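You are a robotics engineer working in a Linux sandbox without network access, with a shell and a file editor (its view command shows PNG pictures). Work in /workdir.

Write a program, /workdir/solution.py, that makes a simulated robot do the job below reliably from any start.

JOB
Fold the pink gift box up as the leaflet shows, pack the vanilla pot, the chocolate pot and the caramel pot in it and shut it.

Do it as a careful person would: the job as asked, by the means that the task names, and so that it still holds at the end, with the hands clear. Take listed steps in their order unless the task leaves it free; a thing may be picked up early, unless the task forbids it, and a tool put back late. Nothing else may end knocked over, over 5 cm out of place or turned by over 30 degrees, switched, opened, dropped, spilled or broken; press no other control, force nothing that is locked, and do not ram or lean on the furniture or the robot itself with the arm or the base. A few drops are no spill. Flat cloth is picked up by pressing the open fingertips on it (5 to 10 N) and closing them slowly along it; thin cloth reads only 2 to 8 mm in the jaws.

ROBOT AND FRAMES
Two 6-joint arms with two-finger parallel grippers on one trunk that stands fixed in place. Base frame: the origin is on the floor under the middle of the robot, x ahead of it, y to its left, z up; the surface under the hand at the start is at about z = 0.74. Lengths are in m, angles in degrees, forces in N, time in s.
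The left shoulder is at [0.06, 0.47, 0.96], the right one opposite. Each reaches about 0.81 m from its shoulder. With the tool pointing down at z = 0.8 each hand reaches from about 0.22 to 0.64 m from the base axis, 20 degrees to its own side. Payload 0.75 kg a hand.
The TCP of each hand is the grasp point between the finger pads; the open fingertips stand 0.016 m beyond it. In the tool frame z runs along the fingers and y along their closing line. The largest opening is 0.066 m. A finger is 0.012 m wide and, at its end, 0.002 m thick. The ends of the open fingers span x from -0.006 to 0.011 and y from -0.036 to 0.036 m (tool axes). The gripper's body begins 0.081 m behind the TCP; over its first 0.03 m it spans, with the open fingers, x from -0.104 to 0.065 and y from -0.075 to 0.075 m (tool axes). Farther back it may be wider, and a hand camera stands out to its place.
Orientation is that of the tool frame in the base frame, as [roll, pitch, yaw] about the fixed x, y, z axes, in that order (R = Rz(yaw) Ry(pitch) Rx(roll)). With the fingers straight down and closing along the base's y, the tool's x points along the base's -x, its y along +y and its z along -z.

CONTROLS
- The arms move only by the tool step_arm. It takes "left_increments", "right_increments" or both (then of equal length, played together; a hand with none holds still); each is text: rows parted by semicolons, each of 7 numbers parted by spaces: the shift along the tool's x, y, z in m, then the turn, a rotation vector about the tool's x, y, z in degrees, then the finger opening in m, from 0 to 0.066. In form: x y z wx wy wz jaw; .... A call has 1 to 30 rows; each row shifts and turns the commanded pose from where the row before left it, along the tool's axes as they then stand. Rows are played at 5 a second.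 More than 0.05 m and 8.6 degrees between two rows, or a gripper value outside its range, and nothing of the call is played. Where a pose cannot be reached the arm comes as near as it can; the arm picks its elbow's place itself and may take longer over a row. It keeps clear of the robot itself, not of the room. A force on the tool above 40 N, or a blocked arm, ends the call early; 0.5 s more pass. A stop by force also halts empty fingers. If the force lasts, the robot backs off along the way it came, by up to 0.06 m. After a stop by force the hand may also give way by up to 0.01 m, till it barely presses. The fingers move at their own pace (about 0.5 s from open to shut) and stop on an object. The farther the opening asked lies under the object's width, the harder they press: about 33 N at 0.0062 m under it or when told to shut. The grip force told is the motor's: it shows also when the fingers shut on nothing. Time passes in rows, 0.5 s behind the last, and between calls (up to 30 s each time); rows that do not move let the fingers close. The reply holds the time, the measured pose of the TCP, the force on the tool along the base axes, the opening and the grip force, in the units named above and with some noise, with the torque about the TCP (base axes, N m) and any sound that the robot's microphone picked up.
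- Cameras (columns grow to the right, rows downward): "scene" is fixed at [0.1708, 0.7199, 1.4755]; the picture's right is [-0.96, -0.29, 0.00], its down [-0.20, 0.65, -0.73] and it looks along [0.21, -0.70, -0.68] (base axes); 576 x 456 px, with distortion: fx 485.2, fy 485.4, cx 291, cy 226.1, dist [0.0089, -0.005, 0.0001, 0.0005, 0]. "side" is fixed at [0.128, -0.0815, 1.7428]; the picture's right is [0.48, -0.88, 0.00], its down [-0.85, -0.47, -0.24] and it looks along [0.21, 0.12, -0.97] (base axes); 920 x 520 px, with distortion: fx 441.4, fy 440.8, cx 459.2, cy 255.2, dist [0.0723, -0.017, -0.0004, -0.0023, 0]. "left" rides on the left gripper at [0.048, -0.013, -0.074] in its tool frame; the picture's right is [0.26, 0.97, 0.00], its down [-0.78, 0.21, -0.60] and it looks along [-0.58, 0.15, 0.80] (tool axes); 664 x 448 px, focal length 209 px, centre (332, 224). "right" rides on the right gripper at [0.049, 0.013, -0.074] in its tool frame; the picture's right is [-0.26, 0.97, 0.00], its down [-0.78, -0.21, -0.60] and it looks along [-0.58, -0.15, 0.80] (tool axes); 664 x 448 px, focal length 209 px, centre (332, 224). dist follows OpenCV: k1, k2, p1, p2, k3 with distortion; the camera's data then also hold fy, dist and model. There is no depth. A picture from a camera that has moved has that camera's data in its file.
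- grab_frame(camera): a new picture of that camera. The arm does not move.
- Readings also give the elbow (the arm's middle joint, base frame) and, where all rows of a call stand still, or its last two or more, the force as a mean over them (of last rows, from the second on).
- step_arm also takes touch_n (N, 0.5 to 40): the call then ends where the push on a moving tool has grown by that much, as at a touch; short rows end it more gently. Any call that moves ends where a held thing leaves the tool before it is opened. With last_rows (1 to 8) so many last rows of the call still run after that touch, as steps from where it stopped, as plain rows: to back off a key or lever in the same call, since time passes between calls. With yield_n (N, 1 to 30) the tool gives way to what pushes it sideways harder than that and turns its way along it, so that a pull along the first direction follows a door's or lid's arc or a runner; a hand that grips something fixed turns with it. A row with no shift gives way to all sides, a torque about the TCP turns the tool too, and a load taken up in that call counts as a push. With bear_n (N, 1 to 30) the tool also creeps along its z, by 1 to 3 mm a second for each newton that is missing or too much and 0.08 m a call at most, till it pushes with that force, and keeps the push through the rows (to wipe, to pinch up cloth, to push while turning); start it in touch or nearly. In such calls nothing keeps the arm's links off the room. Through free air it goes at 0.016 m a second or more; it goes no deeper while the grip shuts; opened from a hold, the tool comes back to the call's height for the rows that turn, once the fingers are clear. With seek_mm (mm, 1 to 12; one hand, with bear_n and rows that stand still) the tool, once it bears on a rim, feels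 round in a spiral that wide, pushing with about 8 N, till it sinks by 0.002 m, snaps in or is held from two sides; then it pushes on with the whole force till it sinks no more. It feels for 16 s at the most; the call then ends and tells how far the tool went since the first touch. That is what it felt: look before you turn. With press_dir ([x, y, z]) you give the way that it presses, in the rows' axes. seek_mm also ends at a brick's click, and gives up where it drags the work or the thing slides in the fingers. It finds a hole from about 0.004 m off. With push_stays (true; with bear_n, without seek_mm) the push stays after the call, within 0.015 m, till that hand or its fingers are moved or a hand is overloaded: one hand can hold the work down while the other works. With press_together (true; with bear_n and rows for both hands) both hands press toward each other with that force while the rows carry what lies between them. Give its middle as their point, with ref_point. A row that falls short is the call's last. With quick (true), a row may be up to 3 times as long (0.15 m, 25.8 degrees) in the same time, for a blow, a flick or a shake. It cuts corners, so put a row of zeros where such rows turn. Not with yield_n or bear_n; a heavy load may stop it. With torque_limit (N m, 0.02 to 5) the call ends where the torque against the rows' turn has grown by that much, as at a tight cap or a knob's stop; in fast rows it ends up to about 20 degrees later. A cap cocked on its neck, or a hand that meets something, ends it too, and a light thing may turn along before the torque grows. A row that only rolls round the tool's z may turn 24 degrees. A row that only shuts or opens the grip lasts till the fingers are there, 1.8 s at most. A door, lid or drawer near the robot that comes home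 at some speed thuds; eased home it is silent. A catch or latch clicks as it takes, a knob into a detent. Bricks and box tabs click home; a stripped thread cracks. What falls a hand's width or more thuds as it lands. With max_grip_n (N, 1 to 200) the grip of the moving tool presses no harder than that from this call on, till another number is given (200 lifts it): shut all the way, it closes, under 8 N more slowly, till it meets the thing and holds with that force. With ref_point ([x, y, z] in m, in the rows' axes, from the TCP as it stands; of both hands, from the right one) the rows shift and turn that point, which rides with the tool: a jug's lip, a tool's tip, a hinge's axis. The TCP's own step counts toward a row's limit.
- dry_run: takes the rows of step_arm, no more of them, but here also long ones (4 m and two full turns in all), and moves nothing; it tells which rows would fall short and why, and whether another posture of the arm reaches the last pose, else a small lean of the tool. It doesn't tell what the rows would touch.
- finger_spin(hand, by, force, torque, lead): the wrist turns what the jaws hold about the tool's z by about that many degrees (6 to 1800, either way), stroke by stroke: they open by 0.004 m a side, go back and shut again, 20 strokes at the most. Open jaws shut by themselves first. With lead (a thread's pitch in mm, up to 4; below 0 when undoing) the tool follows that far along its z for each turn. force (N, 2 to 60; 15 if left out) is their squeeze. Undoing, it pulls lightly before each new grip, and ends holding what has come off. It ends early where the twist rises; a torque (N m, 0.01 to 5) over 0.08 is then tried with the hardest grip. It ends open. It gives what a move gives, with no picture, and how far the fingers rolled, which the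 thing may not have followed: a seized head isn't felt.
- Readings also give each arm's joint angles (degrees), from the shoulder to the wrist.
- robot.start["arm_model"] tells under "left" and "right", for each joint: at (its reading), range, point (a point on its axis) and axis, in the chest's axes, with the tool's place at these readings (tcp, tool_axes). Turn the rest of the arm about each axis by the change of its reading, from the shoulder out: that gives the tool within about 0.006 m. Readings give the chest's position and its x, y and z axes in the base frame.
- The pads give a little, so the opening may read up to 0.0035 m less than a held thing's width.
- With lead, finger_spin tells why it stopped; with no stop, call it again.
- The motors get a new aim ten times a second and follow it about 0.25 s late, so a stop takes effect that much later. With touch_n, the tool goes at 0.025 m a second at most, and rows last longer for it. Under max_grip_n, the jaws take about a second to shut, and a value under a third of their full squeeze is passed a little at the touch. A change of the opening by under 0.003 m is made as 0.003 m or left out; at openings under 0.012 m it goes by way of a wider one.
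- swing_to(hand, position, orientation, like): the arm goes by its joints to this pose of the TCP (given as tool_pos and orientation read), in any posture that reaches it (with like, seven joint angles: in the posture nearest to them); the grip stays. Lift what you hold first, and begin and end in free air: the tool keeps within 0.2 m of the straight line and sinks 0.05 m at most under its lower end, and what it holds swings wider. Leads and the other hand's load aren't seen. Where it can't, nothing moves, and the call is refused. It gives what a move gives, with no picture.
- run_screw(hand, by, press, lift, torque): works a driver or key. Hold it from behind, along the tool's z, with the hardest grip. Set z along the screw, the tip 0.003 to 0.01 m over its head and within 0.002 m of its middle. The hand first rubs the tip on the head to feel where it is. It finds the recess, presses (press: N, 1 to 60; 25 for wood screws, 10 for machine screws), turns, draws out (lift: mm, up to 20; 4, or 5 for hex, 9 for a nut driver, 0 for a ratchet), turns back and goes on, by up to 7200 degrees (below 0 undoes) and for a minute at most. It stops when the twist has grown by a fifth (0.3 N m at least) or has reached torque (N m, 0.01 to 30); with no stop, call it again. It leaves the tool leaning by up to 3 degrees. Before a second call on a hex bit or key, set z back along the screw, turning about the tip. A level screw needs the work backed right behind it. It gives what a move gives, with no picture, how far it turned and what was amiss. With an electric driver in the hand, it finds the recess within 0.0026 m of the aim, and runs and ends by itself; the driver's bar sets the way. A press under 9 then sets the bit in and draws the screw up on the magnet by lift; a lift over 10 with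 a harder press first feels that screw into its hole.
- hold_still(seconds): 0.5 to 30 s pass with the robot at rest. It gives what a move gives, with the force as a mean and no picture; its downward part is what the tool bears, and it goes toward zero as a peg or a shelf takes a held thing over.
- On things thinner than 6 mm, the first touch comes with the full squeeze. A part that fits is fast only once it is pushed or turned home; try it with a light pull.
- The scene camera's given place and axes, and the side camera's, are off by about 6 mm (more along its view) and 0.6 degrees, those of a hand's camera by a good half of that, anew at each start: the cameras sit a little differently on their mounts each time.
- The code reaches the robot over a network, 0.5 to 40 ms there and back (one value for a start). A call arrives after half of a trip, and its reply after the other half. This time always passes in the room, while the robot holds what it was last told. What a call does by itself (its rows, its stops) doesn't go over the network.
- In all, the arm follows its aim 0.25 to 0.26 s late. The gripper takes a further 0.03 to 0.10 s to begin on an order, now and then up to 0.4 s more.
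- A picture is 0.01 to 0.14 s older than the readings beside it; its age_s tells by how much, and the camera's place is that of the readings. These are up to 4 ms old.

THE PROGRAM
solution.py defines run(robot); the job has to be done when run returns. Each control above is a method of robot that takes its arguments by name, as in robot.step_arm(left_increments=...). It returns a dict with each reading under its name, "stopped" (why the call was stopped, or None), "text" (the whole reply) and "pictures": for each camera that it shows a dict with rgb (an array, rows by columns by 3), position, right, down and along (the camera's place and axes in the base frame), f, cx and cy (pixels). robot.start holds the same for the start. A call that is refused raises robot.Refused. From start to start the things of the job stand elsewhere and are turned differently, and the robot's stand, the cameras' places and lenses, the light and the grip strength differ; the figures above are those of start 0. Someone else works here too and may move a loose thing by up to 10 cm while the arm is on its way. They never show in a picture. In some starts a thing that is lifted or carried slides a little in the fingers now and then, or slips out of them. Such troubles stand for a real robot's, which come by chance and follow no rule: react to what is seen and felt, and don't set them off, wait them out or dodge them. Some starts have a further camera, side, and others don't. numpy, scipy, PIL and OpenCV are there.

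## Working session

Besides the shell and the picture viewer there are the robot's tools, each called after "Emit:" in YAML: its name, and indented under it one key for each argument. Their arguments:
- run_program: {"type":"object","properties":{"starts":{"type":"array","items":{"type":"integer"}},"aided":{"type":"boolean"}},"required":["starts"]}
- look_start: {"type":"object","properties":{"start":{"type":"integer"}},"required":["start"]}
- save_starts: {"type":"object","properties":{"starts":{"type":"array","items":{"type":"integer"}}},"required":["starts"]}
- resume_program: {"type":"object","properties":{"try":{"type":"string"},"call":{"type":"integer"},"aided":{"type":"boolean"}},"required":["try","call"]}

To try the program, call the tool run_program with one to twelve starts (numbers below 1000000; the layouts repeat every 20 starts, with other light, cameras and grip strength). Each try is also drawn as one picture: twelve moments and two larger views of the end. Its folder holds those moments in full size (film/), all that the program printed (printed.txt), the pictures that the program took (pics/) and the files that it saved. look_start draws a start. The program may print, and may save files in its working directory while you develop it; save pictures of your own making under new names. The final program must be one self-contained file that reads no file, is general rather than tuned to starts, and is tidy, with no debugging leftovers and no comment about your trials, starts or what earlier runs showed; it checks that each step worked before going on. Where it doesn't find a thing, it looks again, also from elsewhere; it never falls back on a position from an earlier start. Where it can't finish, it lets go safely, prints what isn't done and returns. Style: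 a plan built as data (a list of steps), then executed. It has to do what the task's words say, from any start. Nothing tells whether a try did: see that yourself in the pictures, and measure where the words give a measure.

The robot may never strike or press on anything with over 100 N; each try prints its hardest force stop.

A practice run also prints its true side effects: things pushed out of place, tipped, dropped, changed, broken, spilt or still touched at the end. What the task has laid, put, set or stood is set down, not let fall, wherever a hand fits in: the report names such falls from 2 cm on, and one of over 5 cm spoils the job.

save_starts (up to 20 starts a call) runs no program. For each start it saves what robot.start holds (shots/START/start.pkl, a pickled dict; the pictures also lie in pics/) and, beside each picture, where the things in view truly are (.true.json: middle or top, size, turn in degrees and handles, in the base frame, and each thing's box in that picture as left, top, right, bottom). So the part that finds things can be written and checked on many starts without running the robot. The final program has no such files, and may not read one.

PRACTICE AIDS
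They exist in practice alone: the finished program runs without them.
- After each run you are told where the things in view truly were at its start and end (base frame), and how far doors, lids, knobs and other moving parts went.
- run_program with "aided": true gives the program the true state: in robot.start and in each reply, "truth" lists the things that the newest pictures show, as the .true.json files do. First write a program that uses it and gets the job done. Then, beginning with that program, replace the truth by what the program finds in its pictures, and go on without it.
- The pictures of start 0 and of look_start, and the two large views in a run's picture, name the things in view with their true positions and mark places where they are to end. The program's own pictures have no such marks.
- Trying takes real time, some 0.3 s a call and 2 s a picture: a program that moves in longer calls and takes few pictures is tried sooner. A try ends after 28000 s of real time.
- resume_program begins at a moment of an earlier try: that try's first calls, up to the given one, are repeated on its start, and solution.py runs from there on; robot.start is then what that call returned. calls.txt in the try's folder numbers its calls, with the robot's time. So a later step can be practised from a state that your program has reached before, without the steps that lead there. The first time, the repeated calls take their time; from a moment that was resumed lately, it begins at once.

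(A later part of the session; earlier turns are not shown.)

```bash
cd /workdir; cat dev/c3_arm.py dev/dbg.py
```

```text
from c2_vision import *
from collections import namedtuple


# ---------------------------------------------------------------- moving

# A waypoint: the true pose of the fingertips' middle, the opening, and the force (N) to push with.
Spot = namedtuple("Spot", "pose jaw push", defaults=(None, np.zeros(3)))
JOINT_STIFFNESS = np.array([75, 240, 300, 60, 140, 15])
SAG = np.radians([0, -0.125, -0.1, -0.42, -0.2, -1.2])
FRICTION = np.radians([[0.16, 0.28, 0.25, 0.2, 0.21, 0.13], [0, 0.06, 0.04, 0, 0, 0]])


def tool_axes(yaw=0.0, lean_u=0.0, lean_v=0.0):
    """Tool axes in the box frame. At yaw 0 the jaws close along u with the camera in front;
    the leans (degrees) tip the gripper's body toward +u and +v."""
    return turn(np.radians([-lean_v, lean_u, 0.0])) @ turn((0, 0, np.radians(yaw + 90))) @ np.diag([-1.0, 1, -1])


def between(a, b, share):
    return frame(a[:3, 3] + share * (b[:3, 3] - a[:3, 3]), a[:3, :3] @ turn(share * turn_of(inv(a) @ b)))


def distance(a, b, step, swing):
    """How many steps of that length (m) and swing (degrees) lie between two poses."""
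    return max(np.linalg.norm(a[:3, 3] - b[:3, 3]) / step, np.degrees(np.linalg.norm(turn_of(inv(a) @ b))) / swing)


class Arm:
    """One arm: its readings, and commands that lead it by as much as its joints' friction holds it back."""

    def __init__(self, hand, chain, start):
        self.hand, self.chain, self.lag = hand, chain, np.zeros((2, 6))
        self.read(start)
        self.command, self.jaw, self.push, self.aim = self.pose, self.width, np.zeros(3), self.joints

    def read(self, reply):
        hand = self.hand
        axes = Rotation.from_euler("xyz", reply[hand + "_orientation"], degrees=True).as_matrix()
        self.pose = frame(reply[hand + "_tool_pos"], axes)
        self.joints = self.chain.solve(self.pose, np.radians(reply[hand + "_joint angles"])[Chain.JOINTS])[0]
        self.width, self.grip = reply[hand + "_gripper_width"], reply[hand + "_grasp_force"]
        self.force = np.array(reply[hand + "_wrist_force"])

    def dead_band(self, joints):
        """Least and greatest lead of the command at which each joint stays at rest."""
        tool, points, axes = self.chain.forward(joints)
        masses = [(0.35 * points[1] + 0.65 * points[2], 0.9, 2), ((points[2] + points[3]) / 2, 0.32, 3),
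                  ((points[3] + points[4]) / 2, 0.41, 4), ((points[4] + points[5]) / 2, 0.12, 5),
                  (apply(tool, (-0.02, 0, -0.105)), 0.95, 6)]
        load = np.array([sum(m * np.cross(c - points[j], (0, 0, -9.81)) @ axes[j] for c, m, k in masses if j < k)
                         for j in range(6)])
        sag, friction = SAG * load, FRICTION[0] + FRICTION[1] * np.abs(load)
        return np.array([sag - friction, sag + friction]) + self.lag

    def give(self, joints, push):
        """How far the joints yield when the fingertips push with that force."""
        tool, points, axes = self.chain.forward(joints)
        return np.cross(axes, (tool @ TIP)[:3, 3] - points) @ push / JOINT_STIFFNESS

    def origin(self):
        """Where the next move begins: a pushing arm goes on from its aim, a free one from where it is."""
        return self.aim if self.push.any() else self.joints

    def rows(self, path, before):
        """Text rows for a path of (joint angles, jaw, push) that begins at the given joint angles."""
        before = before + self.give(before, self.push)
        lead = self.chain.solve(self.command, before)[0] - before
        rows = []
        for self.aim, self.jaw, self.push in path:
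            give = self.give(self.aim, self.push)
            joints = self.aim + give
            low, high = self.dead_band(joints)
            lead = np.clip(np.clip(lead, low, high) + 6 * (joints - before) + 0.4 * give, low, high)
            pose = self.chain.forward(joints + lead)[0]
            pose = between(self.command, pose, 1 / max(1, distance(self.command, pose, 0.048, 8.4)))
            step = inv(self.command) @ pose
            rows.append(" ".join("%.6f" % n for n in (*step[:3, 3], *np.degrees(turn_of(step)), self.jaw)))
            self.command, before = pose, joints
        self.leading = (lead - low) / (high - low)
        return "; ".join(rows)

    def learn(self):
        """After a free move: what is left of the error is the joints' sag in this posture."""
        if np.abs(self.aim - self.joints).max() < np.radians(1.5):
            share = 0.2 + 0.5 * np.array([1 - self.leading, self.leading])
            lag = np.clip(self.lag + share * (self.aim - self.joints), -0.01, 0.01)
            low, high = self.dead_band(self.joints) - self.lag + lag
            self.lag = lag + np.outer([-0.5, 0.5], np.maximum(np.radians(0.1) - (high - low), 0))


class Rig:
    """The robot, moved in terms of where its fingertips truly are."""

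    def __init__(self, robot):
        self.robot, start = robot, robot.start
        chest = frame(start["chest position"], np.transpose(start["chest axes"]))
        self.chains = {h: Chain(start["arm_model"][h], chest) for h in HANDS}
        self.arms = {h: Arm(h, self.chains[h], start) for h in HANDS}
        self.tracker = Tracker(self.chains)
        self.fixed = [name for name in ("scene", "side") if name in start["pictures"]]
        self.reply = start

    def anchor(self, hand):
        """Rows only shift the commanded pose. A swing to where the hand is makes that pose known."""
        arm = self.arms[hand]
        goal = arm.chain.forward(arm.joints + arm.dead_band(arm.joints).mean(0))[0]
        self.take(self.robot.swing_to(hand=hand, position=goal[:3, 3].tolist(), like=self.reply[hand + "_joint angles"],
                                      orientation=Rotation.from_matrix(goal[:3, :3]).as_euler("xyz", True).tolist()))
        arm.command, arm.aim, arm.push = goal, arm.joints, np.zeros(3)

    def picture(self, camera, reply=None):
        data = (reply or self.robot.grab_frame(camera=camera))["pictures"][camera]
        return Picture(camera, data, {h: a.joints for h, a in self.arms.items()},
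                       {h: a.width for h, a in self.arms.items()})

    def tip(self, hand):
        """True pose of the point midway between the fingertips."""
        return self.tracker.tool(hand, self.arms[hand].joints) @ TIP

    def joints_for(self, hand, tip, near):
        tracker = self.tracker
        offsets = tracker.x[tracker.OFFSETS[hand]]
        joints, miss = self.chains[hand].solve(tip @ inv(TIP) @ inv(nudge(tracker.x[tracker.PLAY[hand]])), near + offsets)
        return joints - offsets, miss

    def spread_out(self, hand, way, step, swing):
        """Joint angles, opening and push, row by row, through the waypoints."""
        arm, path = self.arms[hand], []
        joints = arm.origin()
        here = Spot(self.tracker.tool(hand, joints) @ TIP, arm.jaw, arm.push)
        for spot in way:
            spot = spot._replace(jaw=here.jaw if spot.jaw is None else spot.jaw)
            count = int(max(distance(here.pose, spot.pose, step, swing), np.linalg.norm(spot.push - here.push) / 6)) + 1
            for share in np.arange(1, count + 1) / count:
                joints, miss = self.joints_for(hand, between(here.pose, spot.pose, share), joints)
                self.worst_miss = max(self.worst_miss, miss)
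                path.append((joints, spot.jaw, here.push + share * (spot.push - here.push)))
            here = spot
        return path

    def by_joints(self, hand, way):
        """Like spread_out, but each joint turns evenly: for long ways through free air."""
        arm, path = self.arms[hand], []
        joints = arm.origin()
        for spot in way:
            near = self.chains[hand].posture(spot.pose @ inv(TIP))[0]
            goal, miss = self.joints_for(hand, spot.pose, near)
            self.worst_miss = max(self.worst_miss, miss)
            poses = [arm.chain.forward(q)[0] for q in np.linspace(joints, goal, 9)]
            count = int(8 * max(distance(a, b, 30 * MM, 6.5) for a, b in zip(poses, poses[1:]))) + 1
            jaw = arm.jaw if spot.jaw is None else spot.jaw
            path += [(q, jaw, np.zeros(3)) for q in np.linspace(joints, goal, count + 1)[1:]]
            joints = goal
        return path

    def move(self, ways, step=25 * MM, swing=5.5, free=False, far=False, **options):
        """Play the hands' waypoints together. False if the robot stopped on the way."""
        self.worst_miss = 0
        paths = {hand: self.by_joints(hand, way) if far else self.spread_out(hand, way, step, swing)
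                 for hand, way in ways.items()}
        count = max(len(path) for path in paths.values())
        for path in paths.values():
            path += path[-1:] * (count - len(path))
        for first in range(0, count, 30):
            rows = {}
            for hand, path in paths.items():
                arm = self.arms[hand]
                rows[hand + "_increments"] = arm.rows(path[first:first + 30], arm.aim if first else arm.origin())
            self.take(self.robot.step_arm(**rows, **options))
            if self.reply["stopped"]:
                for arm in self.arms.values():
                    arm.command, arm.push = arm.pose, np.zeros(3)
                return False
        if free:
            for hand in ways:
                self.arms[hand].learn()
        return True

    def take(self, reply):
        self.reply = reply
        for arm in self.arms.values():
            arm.read(reply)
import pickle,sys,os,glob,time
from c3_arm import *
np.set_printoptions(suppress=True,linewidth=220,precision=1)
def tname(n): return n.replace('pink gift box ','').replace(' flap','').replace('wall top','top').replace('lid wing','wing').replace(' wall','')
def short(n): return {'front':'F','back':'B','lid':'L','tuck':'T'}.get(n) or ''.join(w[0] for w in n.split())
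def overlay(tr,p,k=1):
    im=np.clip((p.rgb[...,::-1]/255.)**.8*255,0,255).astype(np.uint8).copy()
    if not hasattr(p,'clear'): p.clear=tr.clear_view(p)
    e=cv2.Canny((p.clear*255).astype(np.uint8),50,100)>0; im[e]=(0,160,255)
    point,pixel,across,panel,on=tr.rims_in_view(p)
    for q,o in zip(pixel,on): cv2.circle(im,tuple(int(round(a*16)) for a in q),12,(255,255,0) if o else (0,255,0),-1,cv2.LINE_AA,4)
    return cv2.rotate(im,cv2.ROTATE_180) if p.camera in HANDS else im
class Spy:
    """Wraps the robot: counts calls, keeps the truth."""
    def __init__(s,robot): s.r=robot; s.start=robot.start; s.Refused=robot.Refused; s.n=0; s.th={}; s.seen=[]; s.note(robot.start)
    def note(s,r):
        if 'truth' in r: s.seen=[]
        for t in r.get('truth',[]): n=tname(t['name']); s.th[n]=t; s.seen.append(n)
    def __getattr__(s,k):
        f=getattr(s.r,k)
        def g(**kw): r=f(**kw); s.n+=1; s.note(r); return r
        return g
    def angles(s):
        b=s.th.get('pink gift box')
        if not b: return ''
        return '%d,%d,%d '%tuple(np.round(np.array(b['centre'])*1000))+'%d t%s '%(b['yaw'],b['tilt'])+' '.join(short(n)+'=%.0f'%s.th[n]['now'] for n in sorted(s.seen) if 'now' in s.th[n] and abs(s.th[n]['now'])>.5)
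class Lab(Rig):
    def __init__(s,robot,resume=None):
        s.out=open('out.txt','w',buffering=1); s.states={}; spy=Spy(robot)
        if resume:
            s.states=pickle.load(open(glob.glob(f'/workdir/runs/{resume[0]}*/states.pkl')[0],'rb'))
            st,th=pickle.loads(s.states[resume[1]]); s.__dict__.update(st); s.robot=spy; spy.n=resume[1]; [setattr(a,'lag',a.lag*np.ones((2,6))) for a in s.arms.values()]; spy.th={**th,**spy.th}; s.reply=robot.start
        else:
            Rig.__init__(s,spy); tr=s.tracker; b=spy.th['pink gift box']
            tr.reset([0,1,5],[.002,.002,.02],[*b['centre'][:2],np.radians(b['yaw'])])
            ps=[s.picture(c,spy.start) for c in HANDS]
            for p in ps: tr.seat_camera(p)
            tr.update(ps+[s.picture(c,spy.start) for c in s.fixed],45); s.resync()
    def resync(s):
        for h in HANDS: s.arms[h].lag=np.zeros((2,6)); s.anchor(h)
    def say(s,*a): print(*a,file=s.out)
    def mark(s,txt=''):
        s.states[s.robot.n]=pickle.dumps(({k:v for k,v in s.__dict__.items() if k not in('robot','out','states','reply')},s.robot.th)); pickle.dump(s.states,open('states.pkl','wb')); s.say('MARK',s.robot.n,txt)
    def P(s,p,R): return s.tracker.desk()@frame(np.array(p)*MM,R)
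    def way(s,h,way):
        return [w if isinstance(w,Spot) else Spot(s.P(w[0],w[1]),None if len(w)<3 or w[2] is None else w[2]*MM,s.F(w[3] if len(w)>3 else 0)) for w in way]
    def F(s,f): return s.tracker.desk()[:3,:3]@(np.array([0,0,-f],float) if np.isscalar(f) else np.array(f,float))
    def go(s,h,*way,quiet=False,**kw): return s.both({h:way},quiet,**kw)
    def both(s,ways,quiet=False,**kw):
        W={h:s.way(h,w) for h,w in ways.items()}; ok=s.move(W,**kw)
        for h in W:
            a=s.arms[h]
            if ok and not a.push.any():
                with open('joints.txt','a') as f: print(HANDS.index(h),*a.joints,*(a.chain.solve(a.command,a.joints)[0]-a.joints),*a.leading,*(a.aim-a.joints),file=f)
        if not ok: s.say('STOP',s.reply['stopped'][:110])
        if s.worst_miss>.001: s.say('MISS',s.worst_miss)
        snd=[l for l in s.reply['text'].split('\n') if any(w in l for w in('click','thud','sound','heard'))]
        if snd: s.say(snd)
        if not quiet:
            for h in W: s.tell(h,W[h][-1][0])
        return ok
    def settle(s,h,*way,n=3,tol=.8,**kw):
        way=s.way(h,way); s.go(h,*way,free=True,quiet=True,**kw)
        for i in range(n):
            if np.linalg.norm(s.tip(h)[:3,3]-way[-1].pose[:3,3])<tol*MM: break
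            s.go(h,way[-1],free=True,quiet=True)
        else: pass
    def tell(s,h,goal):
        D=s.tracker.desk(); t=inv(D)@s.tip(h); g=inv(D)@goal; a=s.arms[h]
        s.say(s.robot.n,h[0],'%.0f,%.0f,%.0f'%tuple(g[:3,3]/MM),'e %.1f,%.1f,%.1f'%tuple((t-g)[:3,3]/MM),'F %.0f,%.0f,%.0f'%tuple(D[:3,:3].T@a.force),'j%.1f/%.0f'%(a.width/MM,a.grip),'|',s.robot.angles())
    def look(s,*cams,loosen=(1,.3),cheat=True,widest=30):
        tr=s.tracker; ps=[s.picture(c) for c in cams]; tr.loosen(*loosen)
        if cheat:
            for n in s.robot.seen:
                if n in INDEX: tr.expect(n,s.robot.th[n]['now'],1)
            for n in INDEX:
                if n!='floor' and n not in s.robot.seen: i=5+INDEX[n]; tr.cov[i,i]+=np.radians(2)**2
            b=s.robot.th['pink gift box']
            if np.hypot(*(tr.x[:2]-b['centre'][:2]))>.004 or abs(np.degrees(tr.x[5])-b['yaw'])>1.5: tr.reset([0,1,5],[.002,.002,.02],[*b['centre'][:2],np.radians(b['yaw'])])
        for p in ps:
            if p.camera in HANDS and p.jaws[p.camera]>.06 and tr.cov[tr.MOUNT[p.camera][2],tr.MOUNT[p.camera][2]]>.0004**2: tr.seat_camera(p)
        tr.update(ps,widest)
        for p in ps: cv2.imwrite('ov_%03d_%s.png'%(s.robot.n,p.camera),overlay(tr,p))
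        s.say('look',s.robot.n,*[(p.camera+' %d/%d'%(p.found[1].sum(),len(p.found[1]))) for p in ps if hasattr(p,'found')],'box %.1f,%.1f,%.1f'%tuple(tr.x[:3]/MM),np.degrees(tr.x[5]).round(1),*['%.1f,%.1f,%.1f'%tuple((inv(tr.desk())@s.tip(h))[:3,3]/MM) for h in cams if h in HANDS],'|',s.robot.angles())
A=tool_axes
from scipy.spatial import ConvexHull
def aim(back,camera):
    z=-unit(back); x=unit(np.array(camera,float)-z*np.dot(camera,z)); return np.c_[x,np.cross(z,x),z]
def _grid(p):
    lo,hi=p.outline.min(0),p.outline.max(0); g=np.array([(a,b,CARD/2) for a in np.arange(lo[0],hi[0],.005) for b in np.arange(lo[1],hi[1],.005)])
    g=g[(g@p.outward.T<=(p.outline*p.outward).sum(1)).all(1)]
    return np.vstack([g,RIM_POINT[RIM_PANEL==INDEX[p.name]],p.outline])
GRID=[_grid(p) for p in PANELS]
def parts(jaw):
    j=(0,jaw/2,0)
    return dict(zip(['f-','f+','c-','c+','rail','d405','body','cam'],[(part+j)*(1,s,1) for part in (FINGER,CARRIAGE) for s in (-1,1)]+BODY))
def clearance(tip,jaw,angles,lim=4,skip=('f-','f+')):
    """tip pose in the desk frame; angles dict. Returns close pairs in mm."""
    P=panel_poses(np.eye(4),np.radians([angles.get(p.name,0) for p in PANELS[1:]])); T=tip@inv(TIP); out=[]
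    for n,pts in parts(jaw).items():
        E=ConvexHull(pts).equations; z=apply(T,pts)[:,2].min()/MM
        if z<lim+3 and (n not in skip or z<-1.5): out.append('%s/table %.0f'%(n,z))
        for p,g,pose in zip(PANELS,GRID,P):
            d=(apply(inv(T)@pose,g)@E[:,:3].T+E[:,3]).max(1).min()/MM-.75
            if d<(lim if n not in skip else 1): out.append('%s/%s %.0f'%(n,short(p.name) if p.name!='floor' else 'fl',d))
    return out
```

```bash
cd /workdir; cat dev/s3.py; cat solution.py; cat dev/last.sh
```

```text
from dbg import *
from sk import L,R_,cos,sin,UP,drag,jaws,tips
X=np.array([1.,0,0]); SIDE={L:-1,R_:1}
def ramp(a,b,rate): return np.linspace(a,b,int(abs(b-a)/rate)+2)[1:]
def lifted(spot,d): return (np.add(spot[0],d if not np.isscalar(d) else (0,0,d)),)+tuple(spot[1:])
def back_off(spot,d): return (spot[0]-d*spot[1][:,2],)+tuple(spot[1:3])
def pry(b,h,edge,out,yaw,roll,grip,press):
    out=np.array([*out,0.]); heel=np.array([*edge,0])+out*(2.5-66); C=lambda t:tips(b,h,edge,out,t)
    def S(W,a,lift=0,jaw=None,f=0):
        y=out*cos(a)+UP*sin(a); Q=turn(np.cross(out,UP)*np.radians(a))
        return (heel-2*out+y*(2+W/2)+lift*UP,Q@A(yaw),W if jaw is None else jaw,f)
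    b.settle(h,S(66,-1.3,50),n=1,max_grip_n=grip)
    b.look(h,loosen=(3,1.5))
    b.settle(h,S(66,-1.3,9),n=2)
    b.go(h,S(66,-1.3,1.5),S(66,-1.3,f=press),step=.004,quiet=True); C('press')
    jaws(b,h,42,n=4); C('pinch')
    W=b.arms[h].width/MM; a=-1.3; ok=W>55
    for angles in (np.r_[ramp(-1.3,1,.25),ramp(1,3,.5),ramp(3,14,1)],ramp(14,roll,1.5)):
        if not ok: break
        b.go(h,*[S(W-7*(t/42)**2,t,jaw=42,f=press) for t in angles],quiet=True); a=angles[-1]; C('roll %.0f'%a)
        ok=b.arms[h].width/MM>47
    if ok: b.go(h,*[S(W-7*(a/42)**2,a,jaw=42,f=press)]*20,quiet=True)
    W=b.arms[h].width/MM; Wo=min(66,W+7)
    b.go(h,S(W,a,0.5,jaw=W,f=press*.3),S(Wo,a,4),S(Wo,a,10),S(Wo,a*.5,45),S(66,0,80),quiet=True); C('off')
    return ok
def wall_frame(wall,t):
    m=1 if wall=='back' else -1
    return np.array([0,m*51,.75]),np.array([0,m*cos(t),sin(t)]),np.array([0,-m*sin(t),cos(t)])
def flat(b,h,edge,out,yaw,roll,grip,press):
    for k in range(4):
        if pry(b,h,edge,out,yaw,roll,grip,press): return
def front_push(t,gap=0,f=0):
    o,e,n=wall_frame('front',t); R=A(90,-20,-3); y=R[:,1]*np.sign(R[1,1])
    tip=o+55.8*e-np.interp(t,[20,50],[8,13])*wall_frame('front',max(t,90))[1]-np.interp(t,[20,90,150],[0,.75,3.3])*n+(22,-gap,0)
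    return (tip+33*y,R,66,f*n+np.array([0,np.interp(t,[30,70],[3,0]),0])*(f>0))
def fold_front(b,t0=18,top=151):
    p,R,W,_=front_push(t0,7)
    b.go(L,(p+(0,0,60),R,W),free=True,quiet=True); b.look(L,loosen=(2,1))
    b.settle(L,(p+(0,0,15),R,W),n=0); b.settle(L,(p,R,W),n=1)
    b.go(L,front_push(t0,0,.5),step=.004)
    for a,c in ((t0,45),(45,70),(70,110),(110,140),(140,top)):
        if not b.go(L,*[front_push(t,0,np.interp(t,[20,160],[1,4])) for t in ramp(a,c,3)]): return
    b.take(b.robot.hold_still(seconds=8))
    b.go(L,*[front_push(t,0,1) for t in ramp(top,100,4)],front_push(95,8),lifted(front_push(95,12),70))
def wall_axes(t,tilt,rise=0):
    e=np.array([0,cos(t),sin(t)]); n=np.cross(X,e)
    return aim(cos(rise)*(sin(tilt)*e-cos(tilt)*X)+sin(rise)*n,e),e,n
def under(t,u=-80,s=115,w=6,W=60):
    R,e,n=wall_axes(t,np.interp(t,[0,90],[0,35]),np.interp(t,[0,45,90],[36,18,12])); y=R[:,1]*np.sign(R[:,1]@n)
    return (np.array([u,51,w*cos(min(t,90))])+s*e+y*W/2,R,W)
def ear_grip(t,W=0,out=0,r=30.5,s=26,tilt=45):
    R,e,n=wall_axes(t,tilt); Q=turn(-e*np.radians(np.interp(t,[120,150],[0,26])))
    Q=Q if (Q@-X)@n<=0 else Q.T
    return (np.array([-103.5,51,.75])+s*e-r*Q@X-out*Q@R[:,2],Q@R,W)
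def press_on(b,h,at,R,f=14):
    b.go(h,([*at,130],R,0),far=True,free=True,quiet=True)
    b.go(h,([*at,15],R,0),free=True,quiet=True)
    b.go(h,([*at,1.5],R,0),([*at,1,],R,0,f),step=.006)
def raise_back(b):
    b.go(L,lifted(under(0,-170),(0,0,90)),far=True,free=True,quiet=True)
    b.settle(L,lifted(under(0,-165),30),n=1); b.look(L,loosen=(2,1))
    Rh=A(180,22,-18); press_on(b,R_,(75,0),Rh)
    b.settle(L,under(0,-160))
    b.go(L,under(0,-80),step=.008)
    for t0 in (0,30,60):
        b.go(L,*[under(t) for t in range(t0+5,t0+31,5)])
    b.take(b.robot.hold_still(seconds=8))
    b.go(L,*[under(t) for t in range(85,45,-5)],under(50,-190),lifted(under(50,-210),40))
    b.go(R_,([75,0,1.5],Rh,0),([75,-5,30],Rh,0),([100,-30,130],Rh,0),([280,-30,170],Rh,0))
def overfold_back(b,t0=55,top=151,hold=8):
    b.go(L,ear_grip(t0,50,70),far=True,free=True,quiet=True); b.look(L,loosen=(2,1))
    b.settle(L,ear_grip(t0,50,30),n=1)
    b.settle(L,ear_grip(t0,50),n=1)
    b.go(L,*[ear_grip(t0,W) for W in (35,20,10,0,0,0)],max_grip_n=200)
    for a,c in ((t0,90),(90,120),(120,135),(135,145),(145,top)):
        b.go(L,*[ear_grip(t) for t in ramp(a,c,3)])
    b.mark()
    b.take(b.robot.hold_still(seconds=hold)); b.look(L)
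    b.go(L,*[ear_grip(t) for t in ramp(top,90,3)])
    b.go(L,ear_grip(90,10),ear_grip(90,30),ear_grip(90,30,60))
I=np.interp
def ear_push(h,wall,t,phi,gap=0):
    k=SIDE[h]; o,e,n=wall_frame(wall,t)
    d=k*X*cos(phi)+n*sin(phi); out=k*X*sin(phi)-n*cos(phi)
    p=o+k*103.5*X+I(phi,[0,150],[29,25])*e+I(phi,[0,50],[41,38])*d+(4.5+gap)*out
    if wall=='front': R=A(95,k*22,I(phi,[0,130],[0,4]))
    elif h==L: R=A(105,-I(phi,[0,60],[40,36]),I(phi,[0,130],[-10,-20]))
    else: R=A(70,I(phi,[0,90],[36,22]),I(phi,[0,130],[0,-20]))
    return (p,R,0)
def fold_ear(b,h,wall,top=150):
    t=b.robot.th[wall]['now']; p0=b.robot.th[f'{h} {wall} ear']['now']; S=lambda phi,gap=0:ear_push(h,wall,t,phi,gap); k=SIDE[h]
    b.go(h,back_off(S(p0,10),70)[:2]+(66,),far=True,free=True,quiet=True)
    b.look(h,loosen=(2,1))
    b.settle(h,back_off(S(p0,10),40),n=0); b.settle(h,S(p0,10),n=1)
    for a,c in ((p0,60),(60,100),(100,top)):
        if not b.go(h,*[S(x) for x in ramp(a,c,8)],free=True): return
    b.take(b.robot.hold_still(seconds=8))
    b.go(h,*[S(a) for a in ramp(top,90,8)],S(90,8),back_off(S(90,8),70),free=True)
def e2(a): return np.array([cos(a),sin(a)])
def inner_point(to,ab,r): return np.array([105.8,.75])+55.9*e2(to)+5*e2(to+5)+r*e2(ab)
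def end_spot(h,o,w,W,lean,jaw=None):
    k=SIDE[h]; lv=I(lean,[0,30],[-11,0]) if h==L else I(lean,[0,20,44],[-20,-10,0])*I(o,[110,170],[1,.3])
    p=np.array([k*(o+W/2*cos(lean)),-12,w-W/2*sin(lean)])
    return (p,turn((0,k*np.radians(lean),0))@A(0,0,lv),W if jaw is None else jaw)
def outer_tip(h,p,W,lean,jaw=None): return end_spot(h,*(np.array(p)-W*e2(-lean)),W,lean,jaw)
def lift_end(b,h,top=80):
    p,R,W=outer_tip(h,(230,7),30,27)
    b.go(h,(p+(0,0,110),R,W),far=True,free=True,quiet=True); b.look(h,loosen=(2,1))
    b.settle(h,(p+(0,0,15),R,W),n=0); b.settle(h,(p,R,W),n=1)
    b.go(h,*[outer_tip(h,inner_point(np.interp(a,[25,63],[0,4]),a,54.3)-17*e2(63),30,27) for a in ramp(22,63,4)])
    g=inner_point(4,63,39)
    b.go(h,*[outer_tip(h,g,W,27) for W in (20,10,1)],end_spot(h,*g,0,27),end_spot(h,*g,0,27),max_grip_n=200)
    S=lambda to:end_spot(h,*inner_point(to,np.interp(to,[4,40,80],[63,75,90]),39),0,90-np.interp(to,[4,40,80],[63,75,90]))
    b.go(h,*[S(t) for t in ramp(4,45,4)]); b.go(h,*[S(t) for t in ramp(45,top,4)])
    b.take(b.robot.hold_still(seconds=8))
    p,R,W=S(48); b.go(h,*[S(t) for t in ramp(top,48,6)],(p,R,40),(p-40*R[:,2],R,40))
END_PATH=[(170,74,0,25),(150,84,0,27),(130,90,0,30),(112,91,20,36),(96,87,45,44),(83,77,54,44),(74,66,46,34),(69,55,41,20),(69,44,39,8),(73,35,35,0),(79,28,29,0),(85,23,23,0),(92,20,16,0)]
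def close_end(b,h):
    p,R,W=end_spot(h,195,72,0,25)
    b.go(h,(p+(0,0,60),R,0),(p,R,0),free=True)
    for i,P in enumerate(END_PATH):
        if not b.go(h,end_spot(h,*P),step=.006,swing=4,free=i<7,quiet=i<5): return
        if i==7: b.mark()
    b.mark(); b.look(h)
    b.go(h,end_spot(h,100,18,6,0,0),end_spot(h,100,18,6,0,0),end_spot(h,100,18,6,0,0))
    b.go(h,end_spot(h,100,18,6,0,24),end_spot(h,100,110,6,0,24))
def lid_grip(t,al,W=0,out=0,u=-84,s=20,tilt=40):
    R,e,n=wall_axes(al,tilt); o,ew,_=wall_frame('back',t)
    return (o+55.8*ew+u*X+s*e-out*R[:,2],R,W)
HOLD={R_:((75,-8),A(180,22,-10)),L:((-55,0),A(90,-8,-3))}
def hold(b,h,f=14): press_on(b,h,*HOLD[h],f)
def unhold(b,h):
    at,R=HOLD[h]; k=SIDE[h]
    b.go(h,([*at,1.5],R,0),back_off(([*at,1.5],R,0),70),([k*200,-40,150],R,0),([k*290,-40,170],R,0),quiet=True)
def overfold_lid(b,t0=52,top=151,lean=-65):
    b.go(L,lid_grip(t0,t0,50,110),far=True,free=True,quiet=True); b.look(L,loosen=(2,1))
    b.settle(L,lid_grip(t0,t0,50,80),n=1); hold(b,R_,18)
    b.settle(L,lid_grip(t0,t0,50),n=1)
    b.go(L,*[lid_grip(t0,t0,W) for W in (35,20,10,0,0,0)],max_grip_n=200)
    al=lambda t:np.interp(t,[t0,120,top],[t0,120+lean+5,top+lean])
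    for a,c in ((t0,75),(75,90),(90,105),(105,120)):
        b.go(L,*[lid_grip(t,al(t)) for t in ramp(a,c,3)])
    b.mark(); unhold(b,R_)
    for a,c in ((120,121),(121,135),(135,145),(145,top)):
        b.go(L,*[lid_grip(t,al(t)) for t in ramp(a,c,3)])
    b.take(b.robot.hold_still(seconds=8)); b.look(L)
    end=90+lean*.6
    for a,c in ((top,120),(120,90)):
        b.go(L,*[lid_grip(t,np.interp(t,[90,top],[end,top+lean])) for t in ramp(a,c,3)])
    b.go(L,lid_grip(90,end,10),lid_grip(90,end,30),lid_grip(90,end,30,100))
def ear_pinch(wall,t,W=0,up=0,f=0):
    o,e,n=wall_frame(wall,t); m=1 if wall=='back' else -1
    return (o-103.5*X+30*e+32*n+up*UP,A(180,0,(-14 if m>0 else 2)+m*(92-t)*.9),W,f)
def stand_wall(b,wall,stay=False,top=94):
    t=b.robot.th[wall]['now']; S=lambda *a,**k:ear_pinch(wall,*a,**k)
    b.go(L,S(t,66,75),far=True,free=True,quiet=True); b.look(L,loosen=(2,1))
    b.settle(L,S(t,30,40),S(t,30),n=1)
    b.go(L,*[S(t,W) for W in (15,5,0,0)],max_grip_n=200)
    b.go(L,*[S(a,0,0,I(a,[t,top],[0,3])) for a in ramp(t,top,3)],S(top,0,0,10 if stay else 3))
    if not stay: b.go(L,S(90),S(90,10),S(90,24),S(90,24,60))
import sys; sys.path.insert(0,'/workdir/dev')
from s3 import *
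def run(robot):
    b=Lab(robot,('051',213))
    b.go(R_,lifted(end_spot(R_,195,72,0,25),70),far=True,free=True)
    close_end(b,R_); b.mark()
#!/bin/bash
# usage: last.sh [width] [names to drop]
cd /workdir; d=$(ls -d runs/* | tail -1); grep -v -E "^look" $d/out.txt | sed -E "s/ (${2:-zz})=[0-9-]+//g" | cut -c1-${1:-150}; head -20 $d/printed.txt
```

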